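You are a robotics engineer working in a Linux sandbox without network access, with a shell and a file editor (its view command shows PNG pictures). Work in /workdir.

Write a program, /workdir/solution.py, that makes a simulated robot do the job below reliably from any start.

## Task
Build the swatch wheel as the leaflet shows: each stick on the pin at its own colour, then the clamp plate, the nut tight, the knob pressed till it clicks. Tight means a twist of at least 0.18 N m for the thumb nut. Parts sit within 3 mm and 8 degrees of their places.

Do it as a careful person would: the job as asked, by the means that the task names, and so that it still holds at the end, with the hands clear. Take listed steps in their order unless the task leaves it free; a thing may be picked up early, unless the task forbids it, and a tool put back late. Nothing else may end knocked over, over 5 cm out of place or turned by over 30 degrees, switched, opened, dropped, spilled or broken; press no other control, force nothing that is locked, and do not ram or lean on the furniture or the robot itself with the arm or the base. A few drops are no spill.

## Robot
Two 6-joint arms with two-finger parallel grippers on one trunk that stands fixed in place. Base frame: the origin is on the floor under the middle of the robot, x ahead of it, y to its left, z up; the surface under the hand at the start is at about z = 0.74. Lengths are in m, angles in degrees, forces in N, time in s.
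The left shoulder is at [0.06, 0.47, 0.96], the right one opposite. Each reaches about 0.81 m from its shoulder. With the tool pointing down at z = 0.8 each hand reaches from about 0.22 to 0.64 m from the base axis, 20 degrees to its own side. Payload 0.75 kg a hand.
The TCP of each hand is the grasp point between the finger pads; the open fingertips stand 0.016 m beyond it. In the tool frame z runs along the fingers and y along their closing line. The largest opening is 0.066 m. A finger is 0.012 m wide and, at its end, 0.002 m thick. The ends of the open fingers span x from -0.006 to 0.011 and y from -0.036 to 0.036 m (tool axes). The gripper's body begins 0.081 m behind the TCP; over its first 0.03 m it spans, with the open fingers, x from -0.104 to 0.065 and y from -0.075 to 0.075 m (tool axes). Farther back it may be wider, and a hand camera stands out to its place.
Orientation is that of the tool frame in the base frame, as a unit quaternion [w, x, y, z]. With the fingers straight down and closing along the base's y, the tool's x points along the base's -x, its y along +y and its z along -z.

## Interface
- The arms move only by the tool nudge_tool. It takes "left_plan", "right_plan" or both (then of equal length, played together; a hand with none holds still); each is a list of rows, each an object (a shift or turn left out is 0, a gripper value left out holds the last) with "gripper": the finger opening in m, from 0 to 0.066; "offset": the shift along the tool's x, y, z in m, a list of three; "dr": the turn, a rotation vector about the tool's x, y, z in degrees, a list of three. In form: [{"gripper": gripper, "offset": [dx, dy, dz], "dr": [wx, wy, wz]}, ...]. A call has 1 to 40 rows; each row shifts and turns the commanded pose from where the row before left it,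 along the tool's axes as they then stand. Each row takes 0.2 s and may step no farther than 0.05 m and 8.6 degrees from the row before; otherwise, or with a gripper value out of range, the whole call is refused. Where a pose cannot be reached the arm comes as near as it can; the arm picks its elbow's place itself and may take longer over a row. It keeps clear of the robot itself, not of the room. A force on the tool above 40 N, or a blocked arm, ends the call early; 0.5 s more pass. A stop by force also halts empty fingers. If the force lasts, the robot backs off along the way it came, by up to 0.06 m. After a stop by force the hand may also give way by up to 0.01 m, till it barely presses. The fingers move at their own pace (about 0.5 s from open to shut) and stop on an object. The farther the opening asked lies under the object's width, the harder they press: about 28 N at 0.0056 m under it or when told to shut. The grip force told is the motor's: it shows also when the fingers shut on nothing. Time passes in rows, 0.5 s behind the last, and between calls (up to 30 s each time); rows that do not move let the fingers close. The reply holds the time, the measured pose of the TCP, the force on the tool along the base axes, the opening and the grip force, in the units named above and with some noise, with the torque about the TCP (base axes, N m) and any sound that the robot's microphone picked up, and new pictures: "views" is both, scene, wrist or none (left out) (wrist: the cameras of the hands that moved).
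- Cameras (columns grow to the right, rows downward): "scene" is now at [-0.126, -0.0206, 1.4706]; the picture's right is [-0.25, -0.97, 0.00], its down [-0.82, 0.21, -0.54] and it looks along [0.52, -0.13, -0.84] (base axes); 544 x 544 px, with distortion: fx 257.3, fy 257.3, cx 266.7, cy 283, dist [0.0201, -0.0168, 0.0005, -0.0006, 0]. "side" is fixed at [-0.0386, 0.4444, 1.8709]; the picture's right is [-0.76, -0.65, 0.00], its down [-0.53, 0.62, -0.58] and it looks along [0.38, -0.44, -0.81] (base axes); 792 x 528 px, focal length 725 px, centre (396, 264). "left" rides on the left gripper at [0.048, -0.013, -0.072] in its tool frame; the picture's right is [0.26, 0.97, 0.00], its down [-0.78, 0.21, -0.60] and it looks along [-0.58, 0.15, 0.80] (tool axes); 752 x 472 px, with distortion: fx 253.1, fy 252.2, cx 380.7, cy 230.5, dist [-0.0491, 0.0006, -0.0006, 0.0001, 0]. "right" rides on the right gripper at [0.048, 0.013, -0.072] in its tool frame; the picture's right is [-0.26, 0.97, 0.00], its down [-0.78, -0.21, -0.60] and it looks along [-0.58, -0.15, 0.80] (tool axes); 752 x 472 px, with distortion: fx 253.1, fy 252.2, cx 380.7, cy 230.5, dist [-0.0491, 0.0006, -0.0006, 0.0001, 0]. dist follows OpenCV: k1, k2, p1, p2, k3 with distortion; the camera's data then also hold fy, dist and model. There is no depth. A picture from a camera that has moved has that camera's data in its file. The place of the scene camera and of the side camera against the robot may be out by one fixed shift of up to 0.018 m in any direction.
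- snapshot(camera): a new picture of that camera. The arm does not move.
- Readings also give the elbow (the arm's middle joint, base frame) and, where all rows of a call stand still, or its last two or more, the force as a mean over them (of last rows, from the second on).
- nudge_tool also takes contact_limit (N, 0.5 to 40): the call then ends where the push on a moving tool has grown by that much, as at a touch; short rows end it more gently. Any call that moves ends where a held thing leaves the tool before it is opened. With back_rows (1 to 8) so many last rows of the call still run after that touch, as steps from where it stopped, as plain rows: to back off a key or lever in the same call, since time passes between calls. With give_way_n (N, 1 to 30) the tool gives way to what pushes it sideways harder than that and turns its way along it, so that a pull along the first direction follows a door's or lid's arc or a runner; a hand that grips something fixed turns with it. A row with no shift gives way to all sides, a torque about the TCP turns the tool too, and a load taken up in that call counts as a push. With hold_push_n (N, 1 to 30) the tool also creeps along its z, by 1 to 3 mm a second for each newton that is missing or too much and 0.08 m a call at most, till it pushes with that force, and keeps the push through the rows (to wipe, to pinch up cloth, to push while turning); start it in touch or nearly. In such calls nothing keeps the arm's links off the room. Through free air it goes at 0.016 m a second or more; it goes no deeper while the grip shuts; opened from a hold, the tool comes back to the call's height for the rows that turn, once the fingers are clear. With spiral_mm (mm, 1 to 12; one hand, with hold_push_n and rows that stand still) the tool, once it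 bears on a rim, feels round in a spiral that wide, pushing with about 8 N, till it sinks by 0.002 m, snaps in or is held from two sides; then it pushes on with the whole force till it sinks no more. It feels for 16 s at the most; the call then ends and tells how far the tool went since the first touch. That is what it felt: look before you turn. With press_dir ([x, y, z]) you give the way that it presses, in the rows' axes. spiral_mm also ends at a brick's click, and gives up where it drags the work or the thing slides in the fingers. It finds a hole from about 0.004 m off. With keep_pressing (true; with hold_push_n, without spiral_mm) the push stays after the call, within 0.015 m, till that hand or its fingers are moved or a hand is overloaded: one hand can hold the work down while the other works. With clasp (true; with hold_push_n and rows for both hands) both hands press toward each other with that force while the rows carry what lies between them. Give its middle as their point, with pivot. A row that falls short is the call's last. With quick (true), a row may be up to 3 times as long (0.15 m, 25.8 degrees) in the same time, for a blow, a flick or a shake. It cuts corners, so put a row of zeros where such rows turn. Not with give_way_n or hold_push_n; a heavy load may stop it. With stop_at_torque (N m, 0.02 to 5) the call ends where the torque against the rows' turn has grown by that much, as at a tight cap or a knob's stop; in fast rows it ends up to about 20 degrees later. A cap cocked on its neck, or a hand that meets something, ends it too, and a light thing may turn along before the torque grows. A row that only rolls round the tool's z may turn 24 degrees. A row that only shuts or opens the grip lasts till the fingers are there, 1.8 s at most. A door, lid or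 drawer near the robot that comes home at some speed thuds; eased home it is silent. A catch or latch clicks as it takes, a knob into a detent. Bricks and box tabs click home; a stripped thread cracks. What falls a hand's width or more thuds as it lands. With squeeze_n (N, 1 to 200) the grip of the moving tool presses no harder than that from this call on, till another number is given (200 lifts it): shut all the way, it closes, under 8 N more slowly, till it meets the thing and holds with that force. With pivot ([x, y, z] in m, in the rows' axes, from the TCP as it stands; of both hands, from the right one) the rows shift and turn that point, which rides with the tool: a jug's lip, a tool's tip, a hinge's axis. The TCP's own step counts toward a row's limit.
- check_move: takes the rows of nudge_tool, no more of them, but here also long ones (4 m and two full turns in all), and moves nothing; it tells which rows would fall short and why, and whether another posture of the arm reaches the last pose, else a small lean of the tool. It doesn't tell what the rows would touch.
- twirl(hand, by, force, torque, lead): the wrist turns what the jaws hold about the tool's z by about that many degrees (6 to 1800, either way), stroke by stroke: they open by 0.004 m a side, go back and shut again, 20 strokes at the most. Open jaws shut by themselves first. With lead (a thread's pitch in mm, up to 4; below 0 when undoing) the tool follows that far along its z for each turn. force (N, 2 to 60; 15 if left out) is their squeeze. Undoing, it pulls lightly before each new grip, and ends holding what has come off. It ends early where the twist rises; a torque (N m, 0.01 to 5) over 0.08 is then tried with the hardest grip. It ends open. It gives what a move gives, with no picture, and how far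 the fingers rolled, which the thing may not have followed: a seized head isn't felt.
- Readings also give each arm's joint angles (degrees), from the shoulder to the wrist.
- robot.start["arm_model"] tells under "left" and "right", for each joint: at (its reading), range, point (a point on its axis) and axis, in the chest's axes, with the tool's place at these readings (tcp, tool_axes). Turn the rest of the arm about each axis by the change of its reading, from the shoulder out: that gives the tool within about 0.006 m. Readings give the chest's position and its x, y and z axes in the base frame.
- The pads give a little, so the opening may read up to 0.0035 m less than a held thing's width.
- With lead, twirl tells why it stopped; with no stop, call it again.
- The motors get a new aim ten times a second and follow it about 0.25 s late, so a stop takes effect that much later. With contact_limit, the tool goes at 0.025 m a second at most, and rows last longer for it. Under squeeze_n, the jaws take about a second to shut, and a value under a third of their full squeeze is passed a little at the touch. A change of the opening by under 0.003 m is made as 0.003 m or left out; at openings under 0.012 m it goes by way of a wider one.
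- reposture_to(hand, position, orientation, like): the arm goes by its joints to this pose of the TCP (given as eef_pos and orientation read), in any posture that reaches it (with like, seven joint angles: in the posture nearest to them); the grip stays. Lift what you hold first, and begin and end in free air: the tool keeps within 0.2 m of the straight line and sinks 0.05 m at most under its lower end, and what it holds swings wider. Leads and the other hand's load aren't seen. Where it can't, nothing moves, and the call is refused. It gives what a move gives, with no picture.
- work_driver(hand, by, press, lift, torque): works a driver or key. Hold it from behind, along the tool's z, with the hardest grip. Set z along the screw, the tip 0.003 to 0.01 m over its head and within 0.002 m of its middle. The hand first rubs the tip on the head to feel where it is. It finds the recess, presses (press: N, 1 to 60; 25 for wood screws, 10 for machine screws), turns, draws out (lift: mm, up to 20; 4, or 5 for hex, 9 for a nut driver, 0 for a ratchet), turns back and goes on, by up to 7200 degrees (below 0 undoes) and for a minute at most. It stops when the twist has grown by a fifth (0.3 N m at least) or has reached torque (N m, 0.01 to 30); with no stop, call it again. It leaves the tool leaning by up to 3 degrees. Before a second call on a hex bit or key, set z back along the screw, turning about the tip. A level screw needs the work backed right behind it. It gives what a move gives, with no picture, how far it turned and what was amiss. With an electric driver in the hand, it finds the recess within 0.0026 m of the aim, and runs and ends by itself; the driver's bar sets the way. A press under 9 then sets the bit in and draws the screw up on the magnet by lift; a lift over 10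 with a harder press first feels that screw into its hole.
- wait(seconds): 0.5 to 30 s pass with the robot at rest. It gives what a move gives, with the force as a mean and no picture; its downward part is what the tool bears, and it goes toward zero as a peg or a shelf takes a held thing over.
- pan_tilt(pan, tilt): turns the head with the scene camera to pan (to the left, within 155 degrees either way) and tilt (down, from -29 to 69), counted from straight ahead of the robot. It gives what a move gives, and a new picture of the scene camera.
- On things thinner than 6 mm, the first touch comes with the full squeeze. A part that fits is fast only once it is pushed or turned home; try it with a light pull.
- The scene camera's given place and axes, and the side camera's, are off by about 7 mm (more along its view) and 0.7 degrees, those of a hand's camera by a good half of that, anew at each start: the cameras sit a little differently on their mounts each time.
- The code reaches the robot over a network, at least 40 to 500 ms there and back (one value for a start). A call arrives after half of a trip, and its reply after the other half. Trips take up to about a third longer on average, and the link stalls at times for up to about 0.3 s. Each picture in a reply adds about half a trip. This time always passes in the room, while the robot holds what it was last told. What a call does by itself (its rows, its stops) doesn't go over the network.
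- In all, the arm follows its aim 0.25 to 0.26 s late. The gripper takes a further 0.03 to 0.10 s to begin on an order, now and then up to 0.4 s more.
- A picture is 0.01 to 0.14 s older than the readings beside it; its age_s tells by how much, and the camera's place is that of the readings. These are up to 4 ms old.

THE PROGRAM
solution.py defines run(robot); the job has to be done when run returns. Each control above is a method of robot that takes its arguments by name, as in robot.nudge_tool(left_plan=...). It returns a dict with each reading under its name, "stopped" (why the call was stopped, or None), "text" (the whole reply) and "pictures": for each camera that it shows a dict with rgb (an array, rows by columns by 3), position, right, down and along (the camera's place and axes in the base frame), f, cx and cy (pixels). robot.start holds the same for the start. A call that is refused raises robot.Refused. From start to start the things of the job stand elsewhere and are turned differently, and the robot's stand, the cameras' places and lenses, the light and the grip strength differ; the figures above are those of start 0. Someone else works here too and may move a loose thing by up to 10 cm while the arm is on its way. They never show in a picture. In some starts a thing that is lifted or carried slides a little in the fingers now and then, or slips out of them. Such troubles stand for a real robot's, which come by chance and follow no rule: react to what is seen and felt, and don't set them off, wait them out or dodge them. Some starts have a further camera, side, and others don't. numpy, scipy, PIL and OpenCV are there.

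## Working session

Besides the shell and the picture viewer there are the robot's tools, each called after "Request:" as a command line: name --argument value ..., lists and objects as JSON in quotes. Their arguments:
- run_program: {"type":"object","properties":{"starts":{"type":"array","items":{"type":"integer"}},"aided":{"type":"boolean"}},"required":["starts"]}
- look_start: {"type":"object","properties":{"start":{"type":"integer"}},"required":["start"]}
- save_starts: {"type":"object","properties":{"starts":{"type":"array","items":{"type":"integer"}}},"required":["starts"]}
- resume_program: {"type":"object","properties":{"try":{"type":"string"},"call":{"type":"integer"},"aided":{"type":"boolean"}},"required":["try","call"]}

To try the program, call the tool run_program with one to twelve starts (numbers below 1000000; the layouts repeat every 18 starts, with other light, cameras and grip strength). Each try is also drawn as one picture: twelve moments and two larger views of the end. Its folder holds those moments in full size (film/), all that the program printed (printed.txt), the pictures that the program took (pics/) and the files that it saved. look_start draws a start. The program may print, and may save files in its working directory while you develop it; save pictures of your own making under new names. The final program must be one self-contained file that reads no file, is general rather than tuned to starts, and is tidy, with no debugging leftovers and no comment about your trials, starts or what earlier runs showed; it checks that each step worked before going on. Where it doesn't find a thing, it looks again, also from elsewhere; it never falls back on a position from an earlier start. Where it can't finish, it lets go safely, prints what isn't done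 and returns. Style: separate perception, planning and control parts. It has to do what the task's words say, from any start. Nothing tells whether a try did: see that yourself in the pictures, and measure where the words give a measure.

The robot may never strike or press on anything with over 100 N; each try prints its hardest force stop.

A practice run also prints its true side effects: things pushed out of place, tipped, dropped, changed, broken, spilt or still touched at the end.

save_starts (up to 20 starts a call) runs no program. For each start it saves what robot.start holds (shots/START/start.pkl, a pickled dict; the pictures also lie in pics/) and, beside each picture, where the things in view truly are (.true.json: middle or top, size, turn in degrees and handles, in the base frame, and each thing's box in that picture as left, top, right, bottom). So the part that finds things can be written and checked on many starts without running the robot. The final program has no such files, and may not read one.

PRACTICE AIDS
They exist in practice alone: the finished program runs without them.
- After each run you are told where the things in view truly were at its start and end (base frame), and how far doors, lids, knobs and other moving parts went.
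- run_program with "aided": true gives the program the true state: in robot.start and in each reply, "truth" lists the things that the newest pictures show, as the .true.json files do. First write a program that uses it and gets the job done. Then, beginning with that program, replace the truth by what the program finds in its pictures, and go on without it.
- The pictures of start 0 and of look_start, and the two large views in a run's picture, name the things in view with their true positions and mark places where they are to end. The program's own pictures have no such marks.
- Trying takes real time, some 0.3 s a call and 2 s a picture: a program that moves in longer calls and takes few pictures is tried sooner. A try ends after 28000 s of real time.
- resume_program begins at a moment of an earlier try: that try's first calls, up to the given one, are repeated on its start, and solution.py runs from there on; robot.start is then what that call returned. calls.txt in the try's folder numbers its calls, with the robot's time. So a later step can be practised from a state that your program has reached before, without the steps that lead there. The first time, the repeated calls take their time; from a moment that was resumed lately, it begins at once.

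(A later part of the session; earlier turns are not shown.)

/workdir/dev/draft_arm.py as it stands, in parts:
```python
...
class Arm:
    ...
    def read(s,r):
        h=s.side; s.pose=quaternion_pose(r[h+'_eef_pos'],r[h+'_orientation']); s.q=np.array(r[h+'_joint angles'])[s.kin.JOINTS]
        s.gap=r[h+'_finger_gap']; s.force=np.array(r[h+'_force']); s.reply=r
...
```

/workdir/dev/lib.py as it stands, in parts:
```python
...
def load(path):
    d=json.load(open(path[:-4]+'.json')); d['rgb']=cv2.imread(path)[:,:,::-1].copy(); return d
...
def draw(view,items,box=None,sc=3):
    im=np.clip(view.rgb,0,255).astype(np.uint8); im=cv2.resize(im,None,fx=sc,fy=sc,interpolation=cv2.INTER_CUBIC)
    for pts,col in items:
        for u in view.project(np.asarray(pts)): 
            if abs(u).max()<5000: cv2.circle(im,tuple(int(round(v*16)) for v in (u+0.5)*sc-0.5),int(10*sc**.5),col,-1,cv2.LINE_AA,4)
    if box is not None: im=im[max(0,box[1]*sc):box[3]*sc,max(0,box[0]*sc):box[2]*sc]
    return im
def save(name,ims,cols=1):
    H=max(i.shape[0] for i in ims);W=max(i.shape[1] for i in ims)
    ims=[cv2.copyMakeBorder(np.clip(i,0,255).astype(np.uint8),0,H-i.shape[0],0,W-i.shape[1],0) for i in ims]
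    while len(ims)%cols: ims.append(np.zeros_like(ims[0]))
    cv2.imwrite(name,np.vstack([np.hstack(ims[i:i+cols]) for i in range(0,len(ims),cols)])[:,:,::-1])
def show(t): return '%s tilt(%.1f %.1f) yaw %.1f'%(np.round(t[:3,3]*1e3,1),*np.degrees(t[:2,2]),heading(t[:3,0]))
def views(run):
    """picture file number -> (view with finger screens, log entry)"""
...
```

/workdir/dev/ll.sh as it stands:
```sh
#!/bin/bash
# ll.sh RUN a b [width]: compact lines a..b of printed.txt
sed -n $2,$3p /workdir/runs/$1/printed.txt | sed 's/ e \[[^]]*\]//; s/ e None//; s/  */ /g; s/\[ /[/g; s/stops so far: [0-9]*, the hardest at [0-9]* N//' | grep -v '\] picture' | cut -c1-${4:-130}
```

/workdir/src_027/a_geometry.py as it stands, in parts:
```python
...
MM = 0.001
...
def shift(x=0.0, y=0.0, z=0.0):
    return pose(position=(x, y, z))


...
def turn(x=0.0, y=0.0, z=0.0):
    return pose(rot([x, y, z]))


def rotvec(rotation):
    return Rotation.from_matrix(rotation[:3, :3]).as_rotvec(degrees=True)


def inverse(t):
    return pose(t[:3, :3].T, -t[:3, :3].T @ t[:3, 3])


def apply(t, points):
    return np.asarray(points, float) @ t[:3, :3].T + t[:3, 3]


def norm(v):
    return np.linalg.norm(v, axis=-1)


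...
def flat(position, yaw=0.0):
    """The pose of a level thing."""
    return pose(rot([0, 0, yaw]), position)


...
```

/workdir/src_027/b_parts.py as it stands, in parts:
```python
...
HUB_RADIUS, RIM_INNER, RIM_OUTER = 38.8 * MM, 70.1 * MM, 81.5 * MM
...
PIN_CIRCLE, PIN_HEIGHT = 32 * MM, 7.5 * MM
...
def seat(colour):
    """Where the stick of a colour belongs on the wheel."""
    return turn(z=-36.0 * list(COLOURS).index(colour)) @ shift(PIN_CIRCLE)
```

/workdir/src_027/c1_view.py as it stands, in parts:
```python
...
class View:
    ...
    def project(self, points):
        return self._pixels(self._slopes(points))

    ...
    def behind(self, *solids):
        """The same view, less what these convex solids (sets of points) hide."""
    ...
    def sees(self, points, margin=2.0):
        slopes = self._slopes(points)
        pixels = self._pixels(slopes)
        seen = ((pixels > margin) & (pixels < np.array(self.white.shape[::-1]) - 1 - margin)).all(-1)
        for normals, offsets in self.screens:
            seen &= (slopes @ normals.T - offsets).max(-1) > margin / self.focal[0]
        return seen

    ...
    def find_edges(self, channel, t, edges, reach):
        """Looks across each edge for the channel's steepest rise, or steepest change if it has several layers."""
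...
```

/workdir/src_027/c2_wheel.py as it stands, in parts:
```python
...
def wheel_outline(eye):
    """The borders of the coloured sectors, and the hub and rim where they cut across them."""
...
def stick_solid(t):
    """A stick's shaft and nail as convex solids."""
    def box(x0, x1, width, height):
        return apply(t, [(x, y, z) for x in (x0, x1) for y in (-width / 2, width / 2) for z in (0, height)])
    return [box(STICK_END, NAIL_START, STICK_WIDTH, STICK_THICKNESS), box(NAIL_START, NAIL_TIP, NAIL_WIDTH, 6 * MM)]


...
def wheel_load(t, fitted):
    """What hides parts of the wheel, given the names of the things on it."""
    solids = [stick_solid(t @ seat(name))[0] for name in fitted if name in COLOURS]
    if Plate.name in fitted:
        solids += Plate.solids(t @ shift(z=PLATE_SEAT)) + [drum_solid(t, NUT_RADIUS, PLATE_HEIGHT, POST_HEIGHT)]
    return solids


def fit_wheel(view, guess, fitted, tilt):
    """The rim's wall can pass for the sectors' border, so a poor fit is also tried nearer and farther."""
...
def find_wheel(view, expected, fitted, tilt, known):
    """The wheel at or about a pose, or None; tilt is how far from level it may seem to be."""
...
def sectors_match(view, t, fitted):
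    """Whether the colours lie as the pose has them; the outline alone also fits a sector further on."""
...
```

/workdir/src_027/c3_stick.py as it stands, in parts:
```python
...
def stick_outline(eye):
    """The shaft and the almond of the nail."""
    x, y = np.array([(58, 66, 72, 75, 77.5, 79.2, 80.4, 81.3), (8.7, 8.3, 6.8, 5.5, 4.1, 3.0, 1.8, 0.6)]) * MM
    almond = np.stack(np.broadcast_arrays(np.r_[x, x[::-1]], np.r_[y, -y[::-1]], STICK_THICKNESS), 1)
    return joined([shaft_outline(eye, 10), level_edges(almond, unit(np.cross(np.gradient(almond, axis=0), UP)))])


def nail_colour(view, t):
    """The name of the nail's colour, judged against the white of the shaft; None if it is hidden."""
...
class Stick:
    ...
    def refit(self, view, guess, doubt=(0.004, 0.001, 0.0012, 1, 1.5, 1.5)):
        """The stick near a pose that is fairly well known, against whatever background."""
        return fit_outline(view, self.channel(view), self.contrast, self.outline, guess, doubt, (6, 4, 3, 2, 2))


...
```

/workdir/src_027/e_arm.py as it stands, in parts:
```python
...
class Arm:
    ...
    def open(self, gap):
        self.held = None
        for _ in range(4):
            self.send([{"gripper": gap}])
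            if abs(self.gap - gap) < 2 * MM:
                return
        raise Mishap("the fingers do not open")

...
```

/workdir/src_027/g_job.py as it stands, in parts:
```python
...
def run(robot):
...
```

```bash
cd /workdir; grep -n "^# \(fit_stick\|inspect\|take\|move\)\|stick_at_seat blue\|Trying" runs/027_start67/printed.txt | sed -n '18,60p' | cut -c1-120; dev/ll.sh 027_start67 585 630
```

```text
305:# take left blue
346:# inspect_sticks
349:    stick_at_seat blue -> [290.5 -37.1 784.9] tilt(0.3 0.5) yaw -129.0 21.307011504574277
350:# fit_stick purple
351:# take right purple
389:# inspect_sticks
393:# fit_stick pink
394:# take right pink
399:Trying again: the pink stick is not where it was
403:# fit_stick pink
436:# take left pink
484:# inspect_sticks
488:# fit_stick brown
489:# take right brown
529:# inspect_sticks
533:# fit_stick black
534:# take left black
574:# inspect_sticks
578:# inspect_sticks
586:    stick_at_seat blue -> None
599:    stick_at_seat blue -> [289.6 -32.7 791.2] tilt(-5.6 -6.6) yaw -127.1 0.0
604:    stick_at_seat blue -> None
609:    stick_at_seat blue -> [289.8 -37.  790.8] tilt(-5.6 -6.6) yaw -129.1 0.0
610:# fit_stick blue
611:# take right blue
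617:    stick_at_seat blue -> [290.9 -38.5 784.3] tilt(0.4 0.5) yaw -129.6 13.392316619230714
660:Trying again: the wheel has moved
662:# fit_stick blue
677:Trying again: the wheel has moved
679:# fit_stick blue
694:Trying again: the wheel has moved
696:# fit_stick blue
711:Trying again: the wheel has moved
713:# fit_stick blue
728:Trying again: the wheel has moved
730:# fit_stick blue
 stick_at_seat teal -> None
 stick_at_seat blue -> None
 stick_at_seat purple -> [277.5 -19.1 784.2] tilt(0.4 -0.1) yaw -166.0 13.025081421100609
 stick_at_seat pink -> [278.7 0.4 784. ] tilt(0.3 -0.0) yaw 159.7 25.789580800309135
 stick_at_seat brown -> None
 stick_at_seat black -> [310.3 21.8 784.3] tilt(-0.0 -0.4) yaw 87.0 24.4686804812917
 [384 665] l 3 [312.4 45.6 875.2] q [58 33 77 2 71 145] F [0.2, 1.4, -5.5] g 66.0 0 tw 0.00
 [385 668] l repost [312.1 -16.7 901.1] q [62 44 52 2 85 0] F [-7.6, 14.6, -2.3] g 66.0 0 tw 0.04
 find_wheel True -> [311.7 -8.1 783.8] tilt(-0.0 -0.3) yaw 50.4 s0.81 n198
 stick_at_seat red -> [332.3 17. 784.3] tilt(-0.5 -0.5) yaw 51.3 18.346144525785824
 stick_at_seat yellow -> [342. -20.9 784.1] tilt(-0.4 0.2) yaw -21.3 19.177745203117016
 stick_at_seat green -> [329.3 -37.1 783.9] tilt(-0.0 0.0) yaw -58.0 18.452424968230684
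 stick_at_seat teal -> [309.1 -41.3 783.8] tilt(0.0 -0.0) yaw -94.6 13.584749658429882
 stick_at_seat blue -> [289.6 -32.7 791.2] tilt(-5.6 -6.6) yaw -127.1 0.0
 stick_at_seat brown -> None
 [387 671] l repost [317.3 -4.6 901.9] q [61 42 56 2 83 89] F [8.5, -16.9, 1.5] g 66.0 0 tw 0.01
 find_wheel True -> [310.4 -10.3 782.9] tilt(0.0 -0.0) yaw 50.3 s0.84 n199
 stick_at_seat blue -> None
 stick_at_seat brown -> [292.3 17.2 783.4] tilt(0.3 -0.7) yaw 122.3 17.322058199753737
 [389 675] l repost [304.6 -13.9 901.5] q [62 43 55 1 84 -90] F [-4.2, 8.1, -0.2] g 66.0 0 tw 0.03
 find_wheel True -> [312.3 -10.1 783.5] tilt(-0.1 -0.1) yaw 50.7 s0.80 n191
 stick_at_seat blue -> [289.8 -37. 790.8] tilt(-5.6 -6.6) yaw -129.1 0.0
# fit_stick blue
# take right blue
 [391 679] l repost [352.5 458.6 901.4] q [0 -3 126 2 58 0] F [8.5, -0.2, -1.6] g 66.0 0 tw 0.00
 [392 682] r repost [271.8 -60. 875.4] q [63 22 96 -2 54 -166] F [-3.7, -8.8, 0.8] g 66.0 0 tw -0.06
 [393 684] r 7 [271.9 -56.2 841.2] q [64 26 98 -3 49 -165] F [1.9, 2.2, 4.0] g 66.0 0 tw 0.08
 find_wheel True -> [312.2 -11.7 784.5] tilt(0.1 -1.1) yaw 50.7 s0.73 n132
 stick_at_seat blue -> [290.9 -38.5 784.3] tilt(0.4 0.5) yaw -129.6 13.392316619230714
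 [395 688] r 8 [273. -58.5 814.9] q [62 32 92 1 55 -168] F [-2.6, -6.2, 1.6] g 33.3 0 tw 0.00
 [396 689] r 5 [273.3 -56.6 800.3] q [62 34 92 1 54 -168] F [1.8, 2.1, 3.8] g 27.3 0 tw -0.01
 [397 690] r 2 [273.4 -56.7 797.4] q [62 35 92 1 53 -168] F [2.5, 3.4, 2.9] g 27.3 0 tw -0.04
 [398 692] r 2 [273.4 -56.6 796.1] q [62 35 92 1 53 -168] F [1.2, 4.0, 3.4] g 27.3 0 tw -0.04
 [399 693] r 1 [273.9 -57. 795.8] q [62 35 92 1 53 -168] F [1.6, 2.7, 6.7] g 9.9 33 tw 0.02
 [400 694] r 4 [274.5 -57. 827. ] q [62 31 91 1 57 -168] F [-0.7, -1.1, -5.3] g 9.9 33 tw -0.00
 held_pose blue False -> [25.8 -0.4 11.3] tilt(2.2 -0.1) yaw -180.0
 held_pose blue False -> [25.8 -0.3 11.2] tilt(2.1 -0.2) yaw -179.8
 find_wheel True -> [311.6 -12.5 784.1] tilt(-0.1 0.1) yaw 50.1 s0.87 n110
# thread_pin right
 [403 698] r 8 [276.4 -55.9 807.3] q [62 33 93 0 51 -168] F [2.1, 3.1, 3.9] g 9.9 33 tw 0.06
```

```bash
cd /workdir; export OMP_NUM_THREADS=1; cat > /tmp/a.py <<'E'
import sys; sys.path.insert(0,'/workdir/dev')
from lib import *
V=views('runs/027_start67'); K={e['n']:k for k,(f,e) in V.src.items()}
L={e['n']:e for e in pickle.load(open('runs/027_start67/log.pkl','rb'))}
ims=[]
for n in (386,388,390,419):
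    v=V[K[n]]; w=L[n+1]['wheel']; t=w@seat('blue'); c=v.project(apply(t,(0.03,0,0))).astype(int)
    if n==419: box=(150,60,560,330); sc=2
    else: box=(c[0]-100,c[1]-66,c[0]+105,c[1]+69); sc=4
    ims.append(draw(v,[(apply(t,stick_outline(apply(inverse(t),v.eye))[0])[::2],(0,255,0))],box,sc))
    print(n,[ (x['centre'],x['yaw'],x['tilt']) for x in L[n]['r']['truth'] if 'stick' in x['name']][5:6])
save('/tmp/m.png',ims,2)
E
python3 /tmp/a.py
```

```text
386 [([0.265, -0.067, 0.786], -128.0, 0)]
388 [([0.265, -0.067, 0.786], -128.0, 0)]
390 [([0.265, -0.067, 0.786], -128.0, 0)]
419 [([0.265, -0.066, 0.787], -129.0, 4)]
```

View /tmp/m.png

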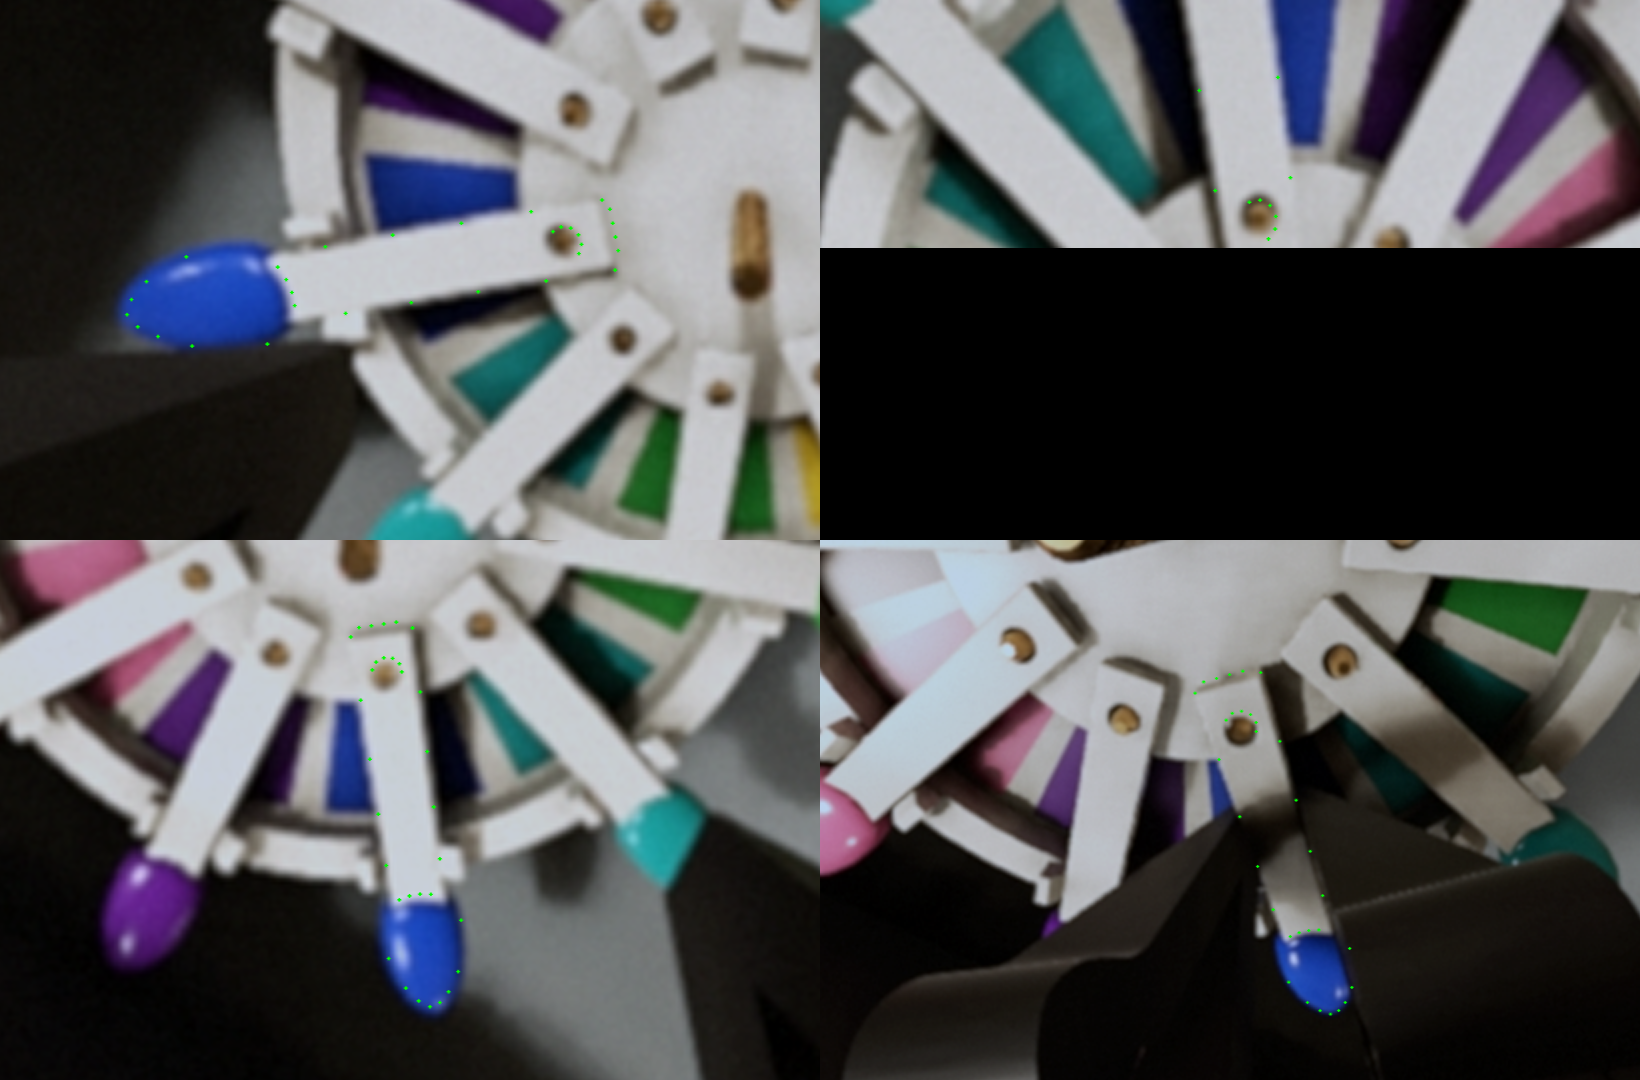

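```bash
cd /workdir; export OMP_NUM_THREADS=1; cat > /tmp/a.py <<'E'
import sys; sys.path.insert(0,'/workdir/dev')
from lib import *
V=views('runs/027_start67'); K={e['n']:k for k,(f,e) in V.src.items()}
L={e['n']:e for e in pickle.load(open('runs/027_start67/log.pkl','rb'))}
ims=[]
for n in (404,413,419,426):
    v=V[K[n]]; e=v.e; v=v.behind(*stick_solid(e['pose']@e['hold'])); w=e['wheel']
    f=fit_wheel(v,w,e['fitted'],0.3); print(n,show(f.pose),f.support,f.count,sectors_match(v,f.pose,e['fitted']))
    if n in(419,426):
        c=v.behind(*wheel_load(f.pose,e['fitted'])); ed=wheel_outline(apply(inverse(f.pose),v.eye)); ed=ed[:,c.sees(apply(f.pose,ed[0]),3)]
        px,ac,st=c.find_edges(v.white,f.pose,ed,2); miss=((v.project(apply(f.pose,ed[0]))-px)*ac).sum(1); P=apply(f.pose,ed[0])
        ims.append(draw(v,[(P[(st>12)&(abs(miss)<0.9)],(0,255,0)),(P[st<=12],(255,0,0)),(P[(st>12)&(abs(miss)>=0.9)],(255,255,0))],(60,0,620,300),3))
save('/tmp/m.png',ims,1)
E
python3 /tmp/a.py
```

```text
404 [311.4 -12.  785. ] tilt(-0.0 0.0) yaw 50.1 0.6507936507936508 82 True
413 [311.5 -11.9 784.8] tilt(-0.0 0.0) yaw 50.0 0.6068376068376068 71 True
419 [311.9 -12.2 784.7] tilt(0.0 0.0) yaw 49.9 0.49107142857142855 55 True
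426 [311.5 -12.2 784.6] tilt(0.1 0.1) yaw 49.9 0.5423728813559322 64 True
```

View /tmp/m.png

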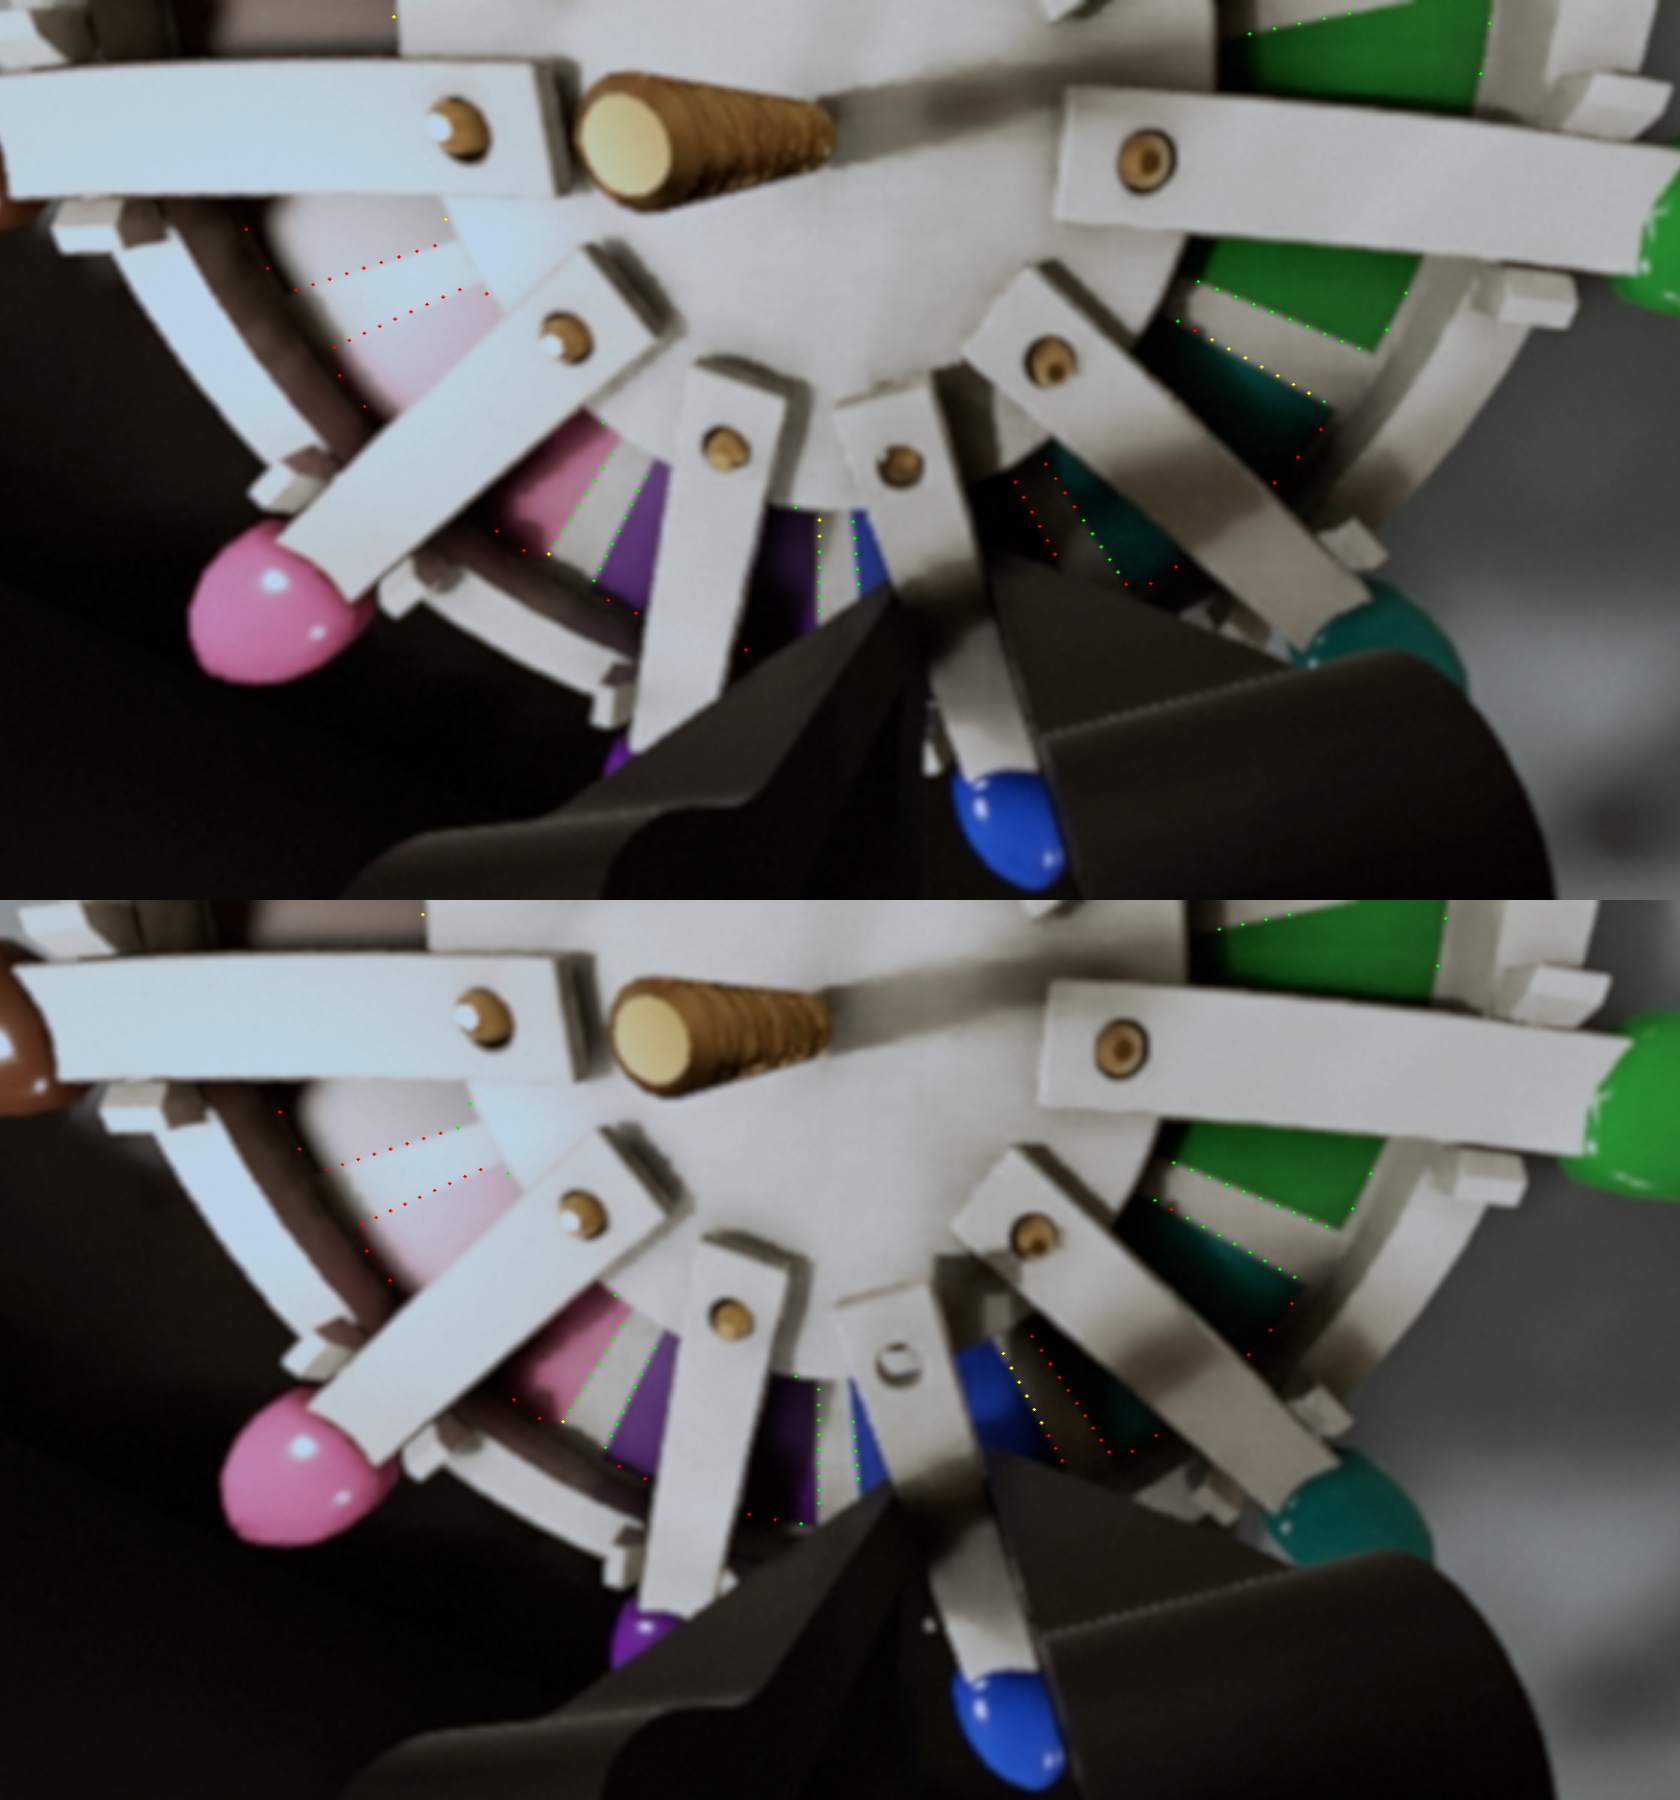

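```bash
cd /workdir; export OMP_NUM_THREADS=1; cat > dev/s3.py <<'E'
# s3.py PREFIX... : the seat check on all logged inspection views, against the truth
exec(open('/workdir/dev/lib.py').read())
import multiprocessing as mp, re
cv2.setNumThreads(1)
def one(run):
    V=views(run); L={e['n']:e for e in pickle.load(open(run+'/log.pkl','rb'))}; txt=open(run+'/printed.txt').read().split('\n'); K={e['n']:k for k,(f,e) in V.src.items()}; R=[]; n=None
    for l in txt:
        m=re.match(r'\s+\[(\d+)\] picture',l)
        if m: n=int(m[1])
        m=re.match(r'\s+stick_at_seat (\w+)',l)
        if not m or n+1 not in L: continue
        v=V[K[n]]; e=v.e; stick=Stick(m[1]); fitted=e['fitted']
        f=find_wheel(v,e['wheel'],fitted,1.0,True)
        if f is None: continue
        wheel=f.pose; T=L[n]['r'].get('truth',[]); W=[t for t in T if 'wheel' in t['name']]
        if not W: continue
        tw=flat(W[0]['centre'],W[0]['yaw']+90); tp=apply(tw@seat(m[1]),(0.037,0,0))
        c=[t for t in T if 'stick' in t['name'] and norm((t['centre']-tp)[:2])<0.015]
        state='none' if not c else 'on' if c[0]['centre'][2]<0.7875 and c[0]['tilt']<3 else 'perch'
        def best_fit(t,play): return max((stick.refit(v,t@turn(z=yaw),(play,play,MM/2,1,0.5,3)) for yaw in (0,-3.5,3.5)),key=lambda fit:fit.merit)
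        place,rim=wheel@seat(stick.name),shift(RIM_OUTER-PIN_CIRCLE); perch=place@rim@turn(y=np.degrees(np.arcsin(PIN_HEIGHT/rim[0,3])))@inverse(rim)
        a,b=best_fit(place,MM),best_fit(perch,2*MM); fit=max(a,b,key=lambda f:f.merit); d=inverse(place)@a.pose
        R.append(dict(run=run[5:],n=n,name=m[1],state=state,lead=a.merit-b.merit,count=fit.count,merit=fit.merit,col=nail_colour(v,fit.pose),move=d[:3,3]*1e3,rot=norm(rotvec(d)),ws=f.support,h=v.eye[2],true=c and (c[0]['centre'],c[0]['tilt'])))
    return R
runs=sum((sorted(glob.glob('runs/'+a+'*')) for a in sys.argv[1:]),[])
with mp.Pool(2) as p: R=sum(p.map(one,runs,1),[])
pickle.dump(R,open('/tmp/s3.pkl','wb'))
E
time python3 dev/s3.py 021 023 026 027; cat > /tmp/a.py <<'E'
import pickle,numpy as np
np.set_printoptions(precision=1,suppress=True,linewidth=150)
R=pickle.load(open('/tmp/s3.pkl','rb'))
ok=lambda r:r['count']>=28 and r['merit']>=12 and r['col']==r['name']
on=[r for r in R if r['state']=='on' and ok(r)]; print(len(R),len(on),'unseen on',sum(r['state']=='on' and not ok(r) for r in R))
P=[0,0.5,1,5,50,95,99,99.5,100]
print('lead',np.percentile([r['lead'] for r in on],P)); print('move',np.percentile([np.linalg.norm(r['move'][:2]) for r in on],P)); print('rot',np.percentile([r['rot'] for r in on],P))
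for r in R:
    if r['state']!='on' or (ok(r) and (r['lead']<0 or np.linalg.norm(r['move'][:2])>2.0)): print(r['run'],r['n'],r['name'],r['state'],ok(r),'lead %.1f'%r['lead'],r['move'],'rot %.1f ws %.2f h %.2f'%(r['rot'],r['ws'],r['h']),r['true'] and r['true'][1])
E
python3 /tmp/a.py
```

```text
706 465 unseen on 210
lead [-0.1  0.8  1.8  6.9 19.1 26.4 29.3 29.9 35.3]
move [0.  0.1 0.1 0.2 0.8 1.6 1.8 2.  2.2]
rot [0.1 0.1 0.2 0.3 0.6 1.4 1.8 1.9 2.6]
026_start39 216 orange perch True lead -16.5 [0.8 0.4 0.1] rot 0.5 ws 0.98 h 0.89 9
026_start39 221 orange perch False lead -7.3 [ 0.5 -1.   0.1] rot 2.6 ws 0.89 h 0.92 9
026_start39 245 orange perch True lead -15.0 [ 0.9  0.8 -0. ] rot 0.9 ws 0.99 h 0.90 9
026_start39 251 orange perch True lead -6.7 [-1.8  0.9 -0.2] rot 1.0 ws 0.90 h 0.92 9
026_start39 278 orange perch True lead -15.2 [-0.4 -1.  -0.1] rot 0.4 ws 0.99 h 0.90 9
026_start39 282 orange perch True lead -4.6 [-1.6 -0.8 -0.4] rot 0.4 ws 0.88 h 0.92 9
026_start39 573 pink perch False lead -10.8 [0.3 0.3 0. ] rot 0.1 ws 0.92 h 0.90 9
026_start39 576 pink perch True lead -26.2 [ 0.6 -0.7 -0. ] rot 3.0 ws 0.91 h 0.97 9
026_start39 579 pink perch True lead -7.8 [ 1.1 -1.4 -0.4] rot 2.2 ws 0.90 h 0.92 9
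026_start45 322 brown perch True lead -13.8 [ 0.1 -1.3 -0.1] rot 1.1 ws 0.92 h 0.91 9
026_start45 326 brown perch True lead -7.6 [-1.2 -1.3 -0.3] rot 0.7 ws 0.88 h 0.92 9
026_start45 362 brown perch True lead -25.2 [1.3 0.5 0.1] rot 0.7 ws 0.93 h 0.90 9
026_start45 368 brown perch True lead -11.5 [ 0.1 -0.2 -0. ] rot 0.4 ws 0.86 h 0.92 9
026_start45 404 brown perch True lead -20.1 [ 0.3 -0.4  0.1] rot 0.2 ws 0.93 h 0.90 9
026_start45 410 brown perch True lead -7.5 [-2.  -0.8 -0.3] rot 0.4 ws 0.86 h 0.92 9
026_start47 288 pink perch False lead -6.4 [1.2 0.2 0.3] rot 0.2 ws 0.79 h 0.89 9
026_start47 291 pink perch False lead -14.4 [ 0.2 -1.6  0.1] rot 1.5 ws 0.90 h 0.96 9
026_start47 293 pink perch False lead -15.6 [-0.9 -2.2 -0. ] rot 2.9 ws 0.91 h 0.97 9
026_start47 295 pink perch False lead 2.0 [-1.6  0.7 -0.1] rot 0.7 ws 0.86 h 0.97 9
026_start47 297 pink perch False lead -2.3 [-1.3  0.8 -0.2] rot 0.6 ws 0.84 h 0.97 9
026_start47 299 pink perch False lead 0.4 [-1.7 -2.1  0.1] rot 2.5 ws 0.88 h 0.97 9
026_start47 301 pink perch True lead -9.0 [ 1.3 -2.   0.2] rot 2.8 ws 0.89 h 0.97 9
026_start47 303 pink perch True lead -2.2 [-0.8  0.8 -0.2] rot 0.9 ws 0.88 h 0.97 9
026_start47 306 pink perch True lead 0.1 [-1.2 -0.2 -0.4] rot 0.5 ws 0.83 h 0.91 9
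026_start47 334 pink perch False lead -5.6 [-0.1  0.  -0.1] rot 0.1 ws 0.79 h 0.89 9
026_start47 337 pink perch False lead -15.8 [-0.2 -1.2  0.1] rot 0.2 ws 0.90 h 0.96 9
026_start47 339 pink perch False lead -9.8 [ 0.7 -2.5  0.2] rot 2.7 ws 0.89 h 0.97 9
026_start47 341 pink perch True lead -7.2 [-0.9  0.4  0. ] rot 0.7 ws 0.85 h 0.97 9
026_start47 345 pink perch True lead 13.1 [-2.1 -0.5 -0.3] rot 0.6 ws 0.83 h 0.91 9
027_start63 430 red on True lead -0.1 [ 0.2 -1.3  0. ] rot 0.5 ws 0.81 h 0.97 0
027_start63 430 yellow on True lead 16.8 [ 2.1 -0.4  0.3] rot 0.9 ws 0.81 h 0.97 0
027_start64 279 pink perch True lead -17.5 [ 0.9 -1.4 -0. ] rot 1.9 ws 0.87 h 0.91 9
027_start64 283 pink perch True lead -6.8 [-0.5 -1.  -0.4] rot 1.7 ws 0.79 h 0.92 9
027_start67 386 blue on True lead 18.7 [ 2.  -0.2  0.3] rot 0.6 ws 0.80 h 0.97 0
027_start67 390 blue on True lead 21.5 [ 2.2 -0.3  0.5] rot 0.6 ws 0.79 h 0.97 0
real	2m27.662s
user	4m31.045s
sys	0m3.692s
```

```bash
cd /workdir; dev/ll.sh 027_start64 408 436; echo; dev/ll.sh 027_start47 592 640 150; echo;  dev/ll.sh 027_start65 570 620 150
```

```text
 held_pose pink False -> [30. 0.4 11.6] tilt(1.5 0.1) yaw -179.4
 [265 434] l 4 [514.1 255.6 876. ] q [25 35 73 0 73 -163] F [-3.0, 1.8, -5.4] g 9.8 33 tw 0.01
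 [266 439] l repost [341.1 62.4 877. ] q [55 33 77 1 70 108] F [9.7, -11.0, -1.1] g 9.8 33 tw 0.02
 held_pose pink False -> [30.2 0.7 11.2] tilt(-1.8 0.3) yaw -179.1
 find_wheel True -> [305.2 13.7 782.9] tilt(-0.1 -0.2) yaw -53.6 s0.81 n141
# thread_pin left
 [268 442] l 9 [340.8 62.3 806.7] q [56 40 79 -2 63 110] F [2.8, -2.4, 4.3] g 9.8 33 tw -0.03
 held_pose pink False -> [28.6 1.2 13.6] tilt(-1.0 0.2) yaw -179.3
 find_wheel True -> [304.7 13.5 783.4] tilt(-0.0 0.0) yaw -53.3 s0.84 n114
 offset left -> [0.5 0.3 1.2]
 [270 445] l 3 [340.6 61.7 802.4] q [56 41 79 -2 63 111] F [-0.1, -0.2, 5.1] g 9.8 33 tw -0.04
 [271 446] l 2 [341.3 60.6 801.9] q [56 41 79 -2 62 111] F [3.0, -2.7, 9.5] g 9.8 33 tw -0.01
 [272 447] l 2 [341.3 60.5 801.9] q [56 41 79 -2 62 111] F [1.8, -0.2, 11.9] g 9.8 34 tw -0.00
 held_pose pink True -> [28.6 1.3 13.4] tilt(-1.4 0.1) yaw -179.2
 find_wheel True -> [304.7 13.1 783.4] tilt(0.0 -0.0) yaw -53.3 s0.81 n113
 offset left -> [1. -1.1 -3.3]
 [274 450] l 1 [341.1 60.4 801.5] q [56 41 79 -2 62 111] F [0.7, -1.1, 9.0] g 10.5 7 tw -0.01
 [275 451] l 2 [340.2 60.7 795.7] q [56 41 79 -2 61 111] F [0.8, -1.9, 7.1] g 10.4 4 tw -0.03
 [276 452] l 1 [339.6 61.2 792.6] q [56 41 79 -2 61 111] F [-1.5, 2.5, 4.0] g 20.4 0 tw 0.11
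 [277 454] l 5 [340.4 62.1 828. ] q [56 38 78 -2 66 110] F [-1.8, 2.6, -6.1] g 20.4 0 tw -0.02
 [278 455] l 1 [340.5 61.7 829.5] q [56 38 78 -2 66 110] F [3.2, -3.8, -4.3] g 65.9 0 tw -0.02
# inspect_sticks
 find_wheel True -> [304.8 13.3 783.4] tilt(0.1 0.0) yaw -53.3 s0.86 n140
 stick_at_seat pink -> [325. 37.1 791.2] tilt(4.9 6.7) yaw 57.7 -17.77356184472103
Trying again: the pink stick is not on its pin

# take left clamp plate
 [369 726] l repost [593.8 164.8 873.7] q [29 51 47 1 69 1] F [1.5, -0.1, 2.6] g 66.0 0 tw 0.01
 [370 729] l 8 [606.8 157.6 816.8] q [29 59 42 1 65 1] F [4.3, -1.3, 3.6] g 66.0 0 tw -0.04
 find clamp plate [610.3 154.8 749.4] -> [612.1 149.2 746. ] tilt(-0.3 0.7) yaw 0.1 s0.76 n82
 [372 732] l 7 [607.6 152.1 790.3] q [30 59 47 1 57 1] F [-1.1, 0.2, 2.2] g 51.3 0 tw -0.06
 [373 734] l 5 [607.4 151.5 777.8] q [30 60 47 2 56 1] F [3.5, -3.0, 2.6] g 51.3 0 tw -0.04
 [374 736] l 2 [607.4 151.5 774.2] q [30 61 47 2 55 1] F [3.9, -1.2, 3.6] g 51.3 0 tw -0.02
 [375 737] l 1 [606.8 151.1 773.4] q [30 61 47 2 56 2] F [-13.9, 8.1, 3.9] g 19.8 24 tw 0.04
 [376 739] l 4 [604.8 152.4 795.7] q [30 59 46 2 59 1] F [-1.2, 0.7, -5.3] g 19.8 23 tw 0.02
 held_pose clamp plate False -> [3.3 0.2 27. ] tilt(-16.4 0.1) yaw 149.0
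 [378 743] l 5 [592.6 160.4 871.8] q [30 49 50 1 65 2] F [-12.4, 7.2, -1.8] g 0.0 18 tw 0.01 stopped in row 5 (left hand): the held thing left the too
Trying again: stopped in row 5 (left hand): the held thing left the tool; the commanded pose is now the measured one
# recover
# put_on_post clamp plate
 [379 745] l repost [561.8 180.6 887.1] q [30 40 64 2 61 1] F [14.7, -9.0, -0.9] g 0.0 18 tw -0.04
 find clamp plate [592.6 160.4 746. ] -> [603.4 152.8 746.6] tilt(-0.6 1.2) yaw 0.0 s0.73 n79
# take left clamp plate
 [381 748] l repost [586.5 163.3 873.1] q [30 49 50 1 67 1] F [-15.7, 10.0, -1.8] g 0.0 18 tw -0.02
 [382 750] l 7 [600.1 154.4 813.7] q [30 58 45 1 64 1] F [0.2, -0.4, 3.1] g 65.9 0 tw -0.04
 find clamp plate [603.4 152.8 746.6] -> [601.6 123.2 747.2] tilt(-0.1 0.6) yaw 1.0 s0.74 n75
 [384 753] l 4 [587.8 161.7 872. ] q [30 50 49 1 67 1] F [17.0, -8.9, -0.9] g 65.9 0 tw -0.02
 [385 754] l repost [583.4 134.8 873.4] q [32 50 48 1 65 2] F [-14.1, 9.5, -0.6] g 65.9 0 tw -0.07
 [386 757] l 7 [597.5 125.3 815.1] q [32 59 43 1 61 1] F [3.6, -2.0, 4.2] g 65.9 0 tw -0.04
 find clamp plate [601.6 123.2 747.2] -> [601.6 123.1 746.2] tilt(-0.5 0.5) yaw -0.0 s0.77 n83
 [388 760] l 7 [597.8 126.3 791.9] q [32 60 44 1 59 1] F [3.6, -3.2, 2.4] g 49.9 0 tw -0.02
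 [389 762] l 5 [595.4 126.5 773.8] q [32 62 45 1 57 1] F [-6.5, 5.1, 3.2] g 49.9 0 tw -0.07
 [390 763] l 1 [595.8 126.2 773.9] q [32 62 45 1 57 1] F [3.3, -2.3, 2.0] g 19.8 23 tw -0.04
 [391 765] l 4 [593.5 126.6 795.9] q [32 60 43 2 61 2] F [-0.1, 0.3, -6.2] g 19.8 23 tw -0.03
 held_pose clamp plate False -> [2.1 0.1 28.1] tilt(-16.2 0.5) yaw 146.3
 [393 769] l 5 [581. 134.9 870.2] q [32 51 47 2 67 2] F [11.8, -7.9, -3.6] g 19.8 23 tw 0.03
 [394 770] l repost [309.9 -19. 873.8] q [63 34 77 1 54 1] F [7.5, -14.4, -1.5] g 19.8 23 tw -0.01
 held_pose clamp plate False -> [2.5 0.1 27.6] tilt(-17.4 0.1) yaw 146.2
 find_wheel True -> [312.5 -24.5 783.5] tilt(0.1 -0.1) yaw -2.8 s0.89 n91
# thread_post left
 [396 774] l 7 [310.6 -18.9 862.3] q [62 35 79 2 50 1] F [1.7, -2.2, 3.3] g 19.8 23 tw -0.07
 held_pose clamp plate False -> [2.7 -0. 27.2] tilt(-17.3 0.1) yaw 146.2
 find_wheel True -> [312.9 -24.2 783.6] tilt(0.2 -0.0) yaw -2.7 s0.90 n91
 offset left -> [0.1 0.3 6. ]
 [398 779] l 7 [310.4 -18.4 860.3] q [62 35 79 2 50 0] F [1.2, -2.2, 2.4] g 19.8 23 tw -0.05
 [399 780] l 2 [310.5 -18.4 858.5] q [62 35 79 2 50 0] F [0.8, 0.2, 3.4] g 19.8 23 tw -0.09
 [400 781] l 2 [310.5 -18.9 857.6] q [62 35 79 2 50 0] F [1.2, -1.2, 3.5] g 19.8 23 tw -0.13

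 stick_at_seat green -> None
 stick_at_seat blue -> None
 [355 612] l repost [303.8 -34.6 902.8] q [64 48 44 2 88 -88] F [-3.2, 6.3, 0.2] g 66.0 0 tw 0.02
 find_wheel True -> [312.9 -24.4 783.3] tilt(-0.1 -0.1) yaw 0.7 s0.90 n220
 stick_at_seat green -> [302.3 -56.8 783.6] tilt(0.1 0.3) yaw -106.9 17.85357783394654
 stick_at_seat blue -> [279.8 -25.1 783.5] tilt(0.3 0.1) yaw -178.5 15.192777139763116
# put_on_post clamp plate
# take left clamp plate
 [357 615] l repost [591.8 165.4 871.5] q [29 50 48 1 68 1] F [-11.8, 6.8, 0.6] g 66.0 0 tw 0.00
 [358 617] l 8 [605.8 157.6 816.3] q [29 58 43 1 65 1] F [2.5, -1.7, 2.8] g 66.0 0 tw -0.02
 find clamp plate [609.7 155.4 749.6] -> [611.2 148.3 745.9] tilt(0.2 0.5) yaw 0.6 s0.87 n94
 [360 620] l 7 [606.5 150.9 788.9] q [30 59 48 2 57 1] F [-10.4, 6.4, 2.6] g 51.0 0 tw -0.05
 [361 622] l 7 [607.5 151. 791.5] q [30 58 48 2 56 1] F [-0.3, 0.3, 3.0] g 51.0 0 tw -0.08
 [362 623] l 5 [607.2 150.9 778.5] q [30 59 49 2 54 1] F [3.0, -1.0, 2.4] g 51.0 0 tw -0.02
 [363 625] l 3 [606.7 151.1 772.5] q [30 60 49 2 54 1] F [2.8, -1.6, 3.3] g 51.0 0 tw -0.07
 [364 626] l 1 [606.5 150.7 772.5] q [30 60 49 2 54 1] F [-2.3, 0.7, 3.2] g 19.6 33 tw 0.00
 [365 627] l 4 [605.4 150.6 796.6] q [30 58 49 2 57 1] F [8.7, -5.0, -5.9] g 19.6 33 tw 0.02
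 held_pose clamp plate False -> [3.2 0.2 26.6] tilt(-17.3 -0.2) yaw 148.1
 [367 630] l 5 [604.1 151.5 868. ] q [30 53 43 1 67 1] F [-0.3, 0.7, -6.0] g 19.6 33 tw 0.01
 [368 632] l repost [465. 34.9 881. ] q [47 42 63 1 58 1] F [-9.8, 11.7, -1.5] g 0.0 24 tw -0.01 heard: thud stopped (left hand): the held thing left 
Trying again: stopped (left hand): the held thing left the tool; the commanded pose is now the measured one
# recover
# put_on_post clamp plate
 [369 633] l repost [458.6 48.4 894.6] q [46 46 51 2 76 0] F [-11.5, 11.7, -2.1] g 0.0 24 tw 0.01
 find clamp plate [465. 34.9 746. ] -> [479.9 25.4 738.3] tilt(-0.2 0.1) yaw -1.5 s0.88 n95
# take left clamp plate
 [371 635] l repost [468.3 38.2 876.5] q [46 50 47 1 75 1] F [-11.8, 12.5, -0.1] g 0.0 24 tw -0.05
 [372 638] l 7 [479.1 27.2 805.2] q [46 59 44 1 69 1] F [-4.9, 5.4, 0.8] g 65.8 0 tw -0.01
 find clamp plate [479.9 25.4 738.3] -> [480.2 26.2 740.2] tilt(0.3 -0.3) yaw -0.0 s0.97 n105
 [374 640] l 7 [478.3 27.5 785.2] q [46 60 44 1 67 1] F [3.8, -3.5, 2.8] g 49.8 0 tw -0.04
 [375 642] l 5 [477.8 26.6 771.4] q [46 61 45 2 65 1] F [3.2, -2.7, 3.1] g 49.8 0 tw -0.04
 [376 643] l 3 [476.7 27.7 765.7] q [46 62 45 2 65 1] F [-5.9, 6.5, 3.0] g 49.8 0 tw -0.03
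 [377 644] l 1 [476.6 27.3 765.8] q [46 62 45 2 65 1] F [-10.6, 11.2, 4.0] g 19.6 33 tw 0.02
 [378 646] l 5 [475.6 28.3 787.2] q [46 60 44 2 69 1] F [-0.3, 1.7, -6.0] g 19.6 33 tw -0.03
 held_pose clamp plate False -> [0. 0.4 25.5] tilt(-9.0 -0.5) yaw 133.1
 [380 649] l 5 [466.8 39.8 868.6] q [46 51 46 2 76 1] F [14.2, -15.0, -1.9] g 19.6 33 tw 0.02
 [381 650] l repost [310.6 -21.2 872.1] q [62 39 67 2 66 0] F [8.5, -13.8, -2.2] g 19.6 33 tw 0.06
 held_pose clamp plate False -> [-0.1 0.3 25.9] tilt(-8.9 -0.1) yaw 133.1
 find_wheel True -> [312.7 -24.1 783.6] tilt(-0.0 -0.1) yaw 1.2 s0.94 n117
# thread_post left
 [383 654] l 8 [310.1 -20.7 861.9] q [62 40 69 2 63 1] F [-0.9, 1.2, 1.4] g 19.6 33 tw -0.08
 held_pose clamp plate False -> [-0.1 0.3 25.9] tilt(-8.9 -0.3) yaw 133.1
 find_wheel True -> [312.4 -23.9 783.2] tilt(-0.0 0.0) yaw 1.2 s0.93 n115
```

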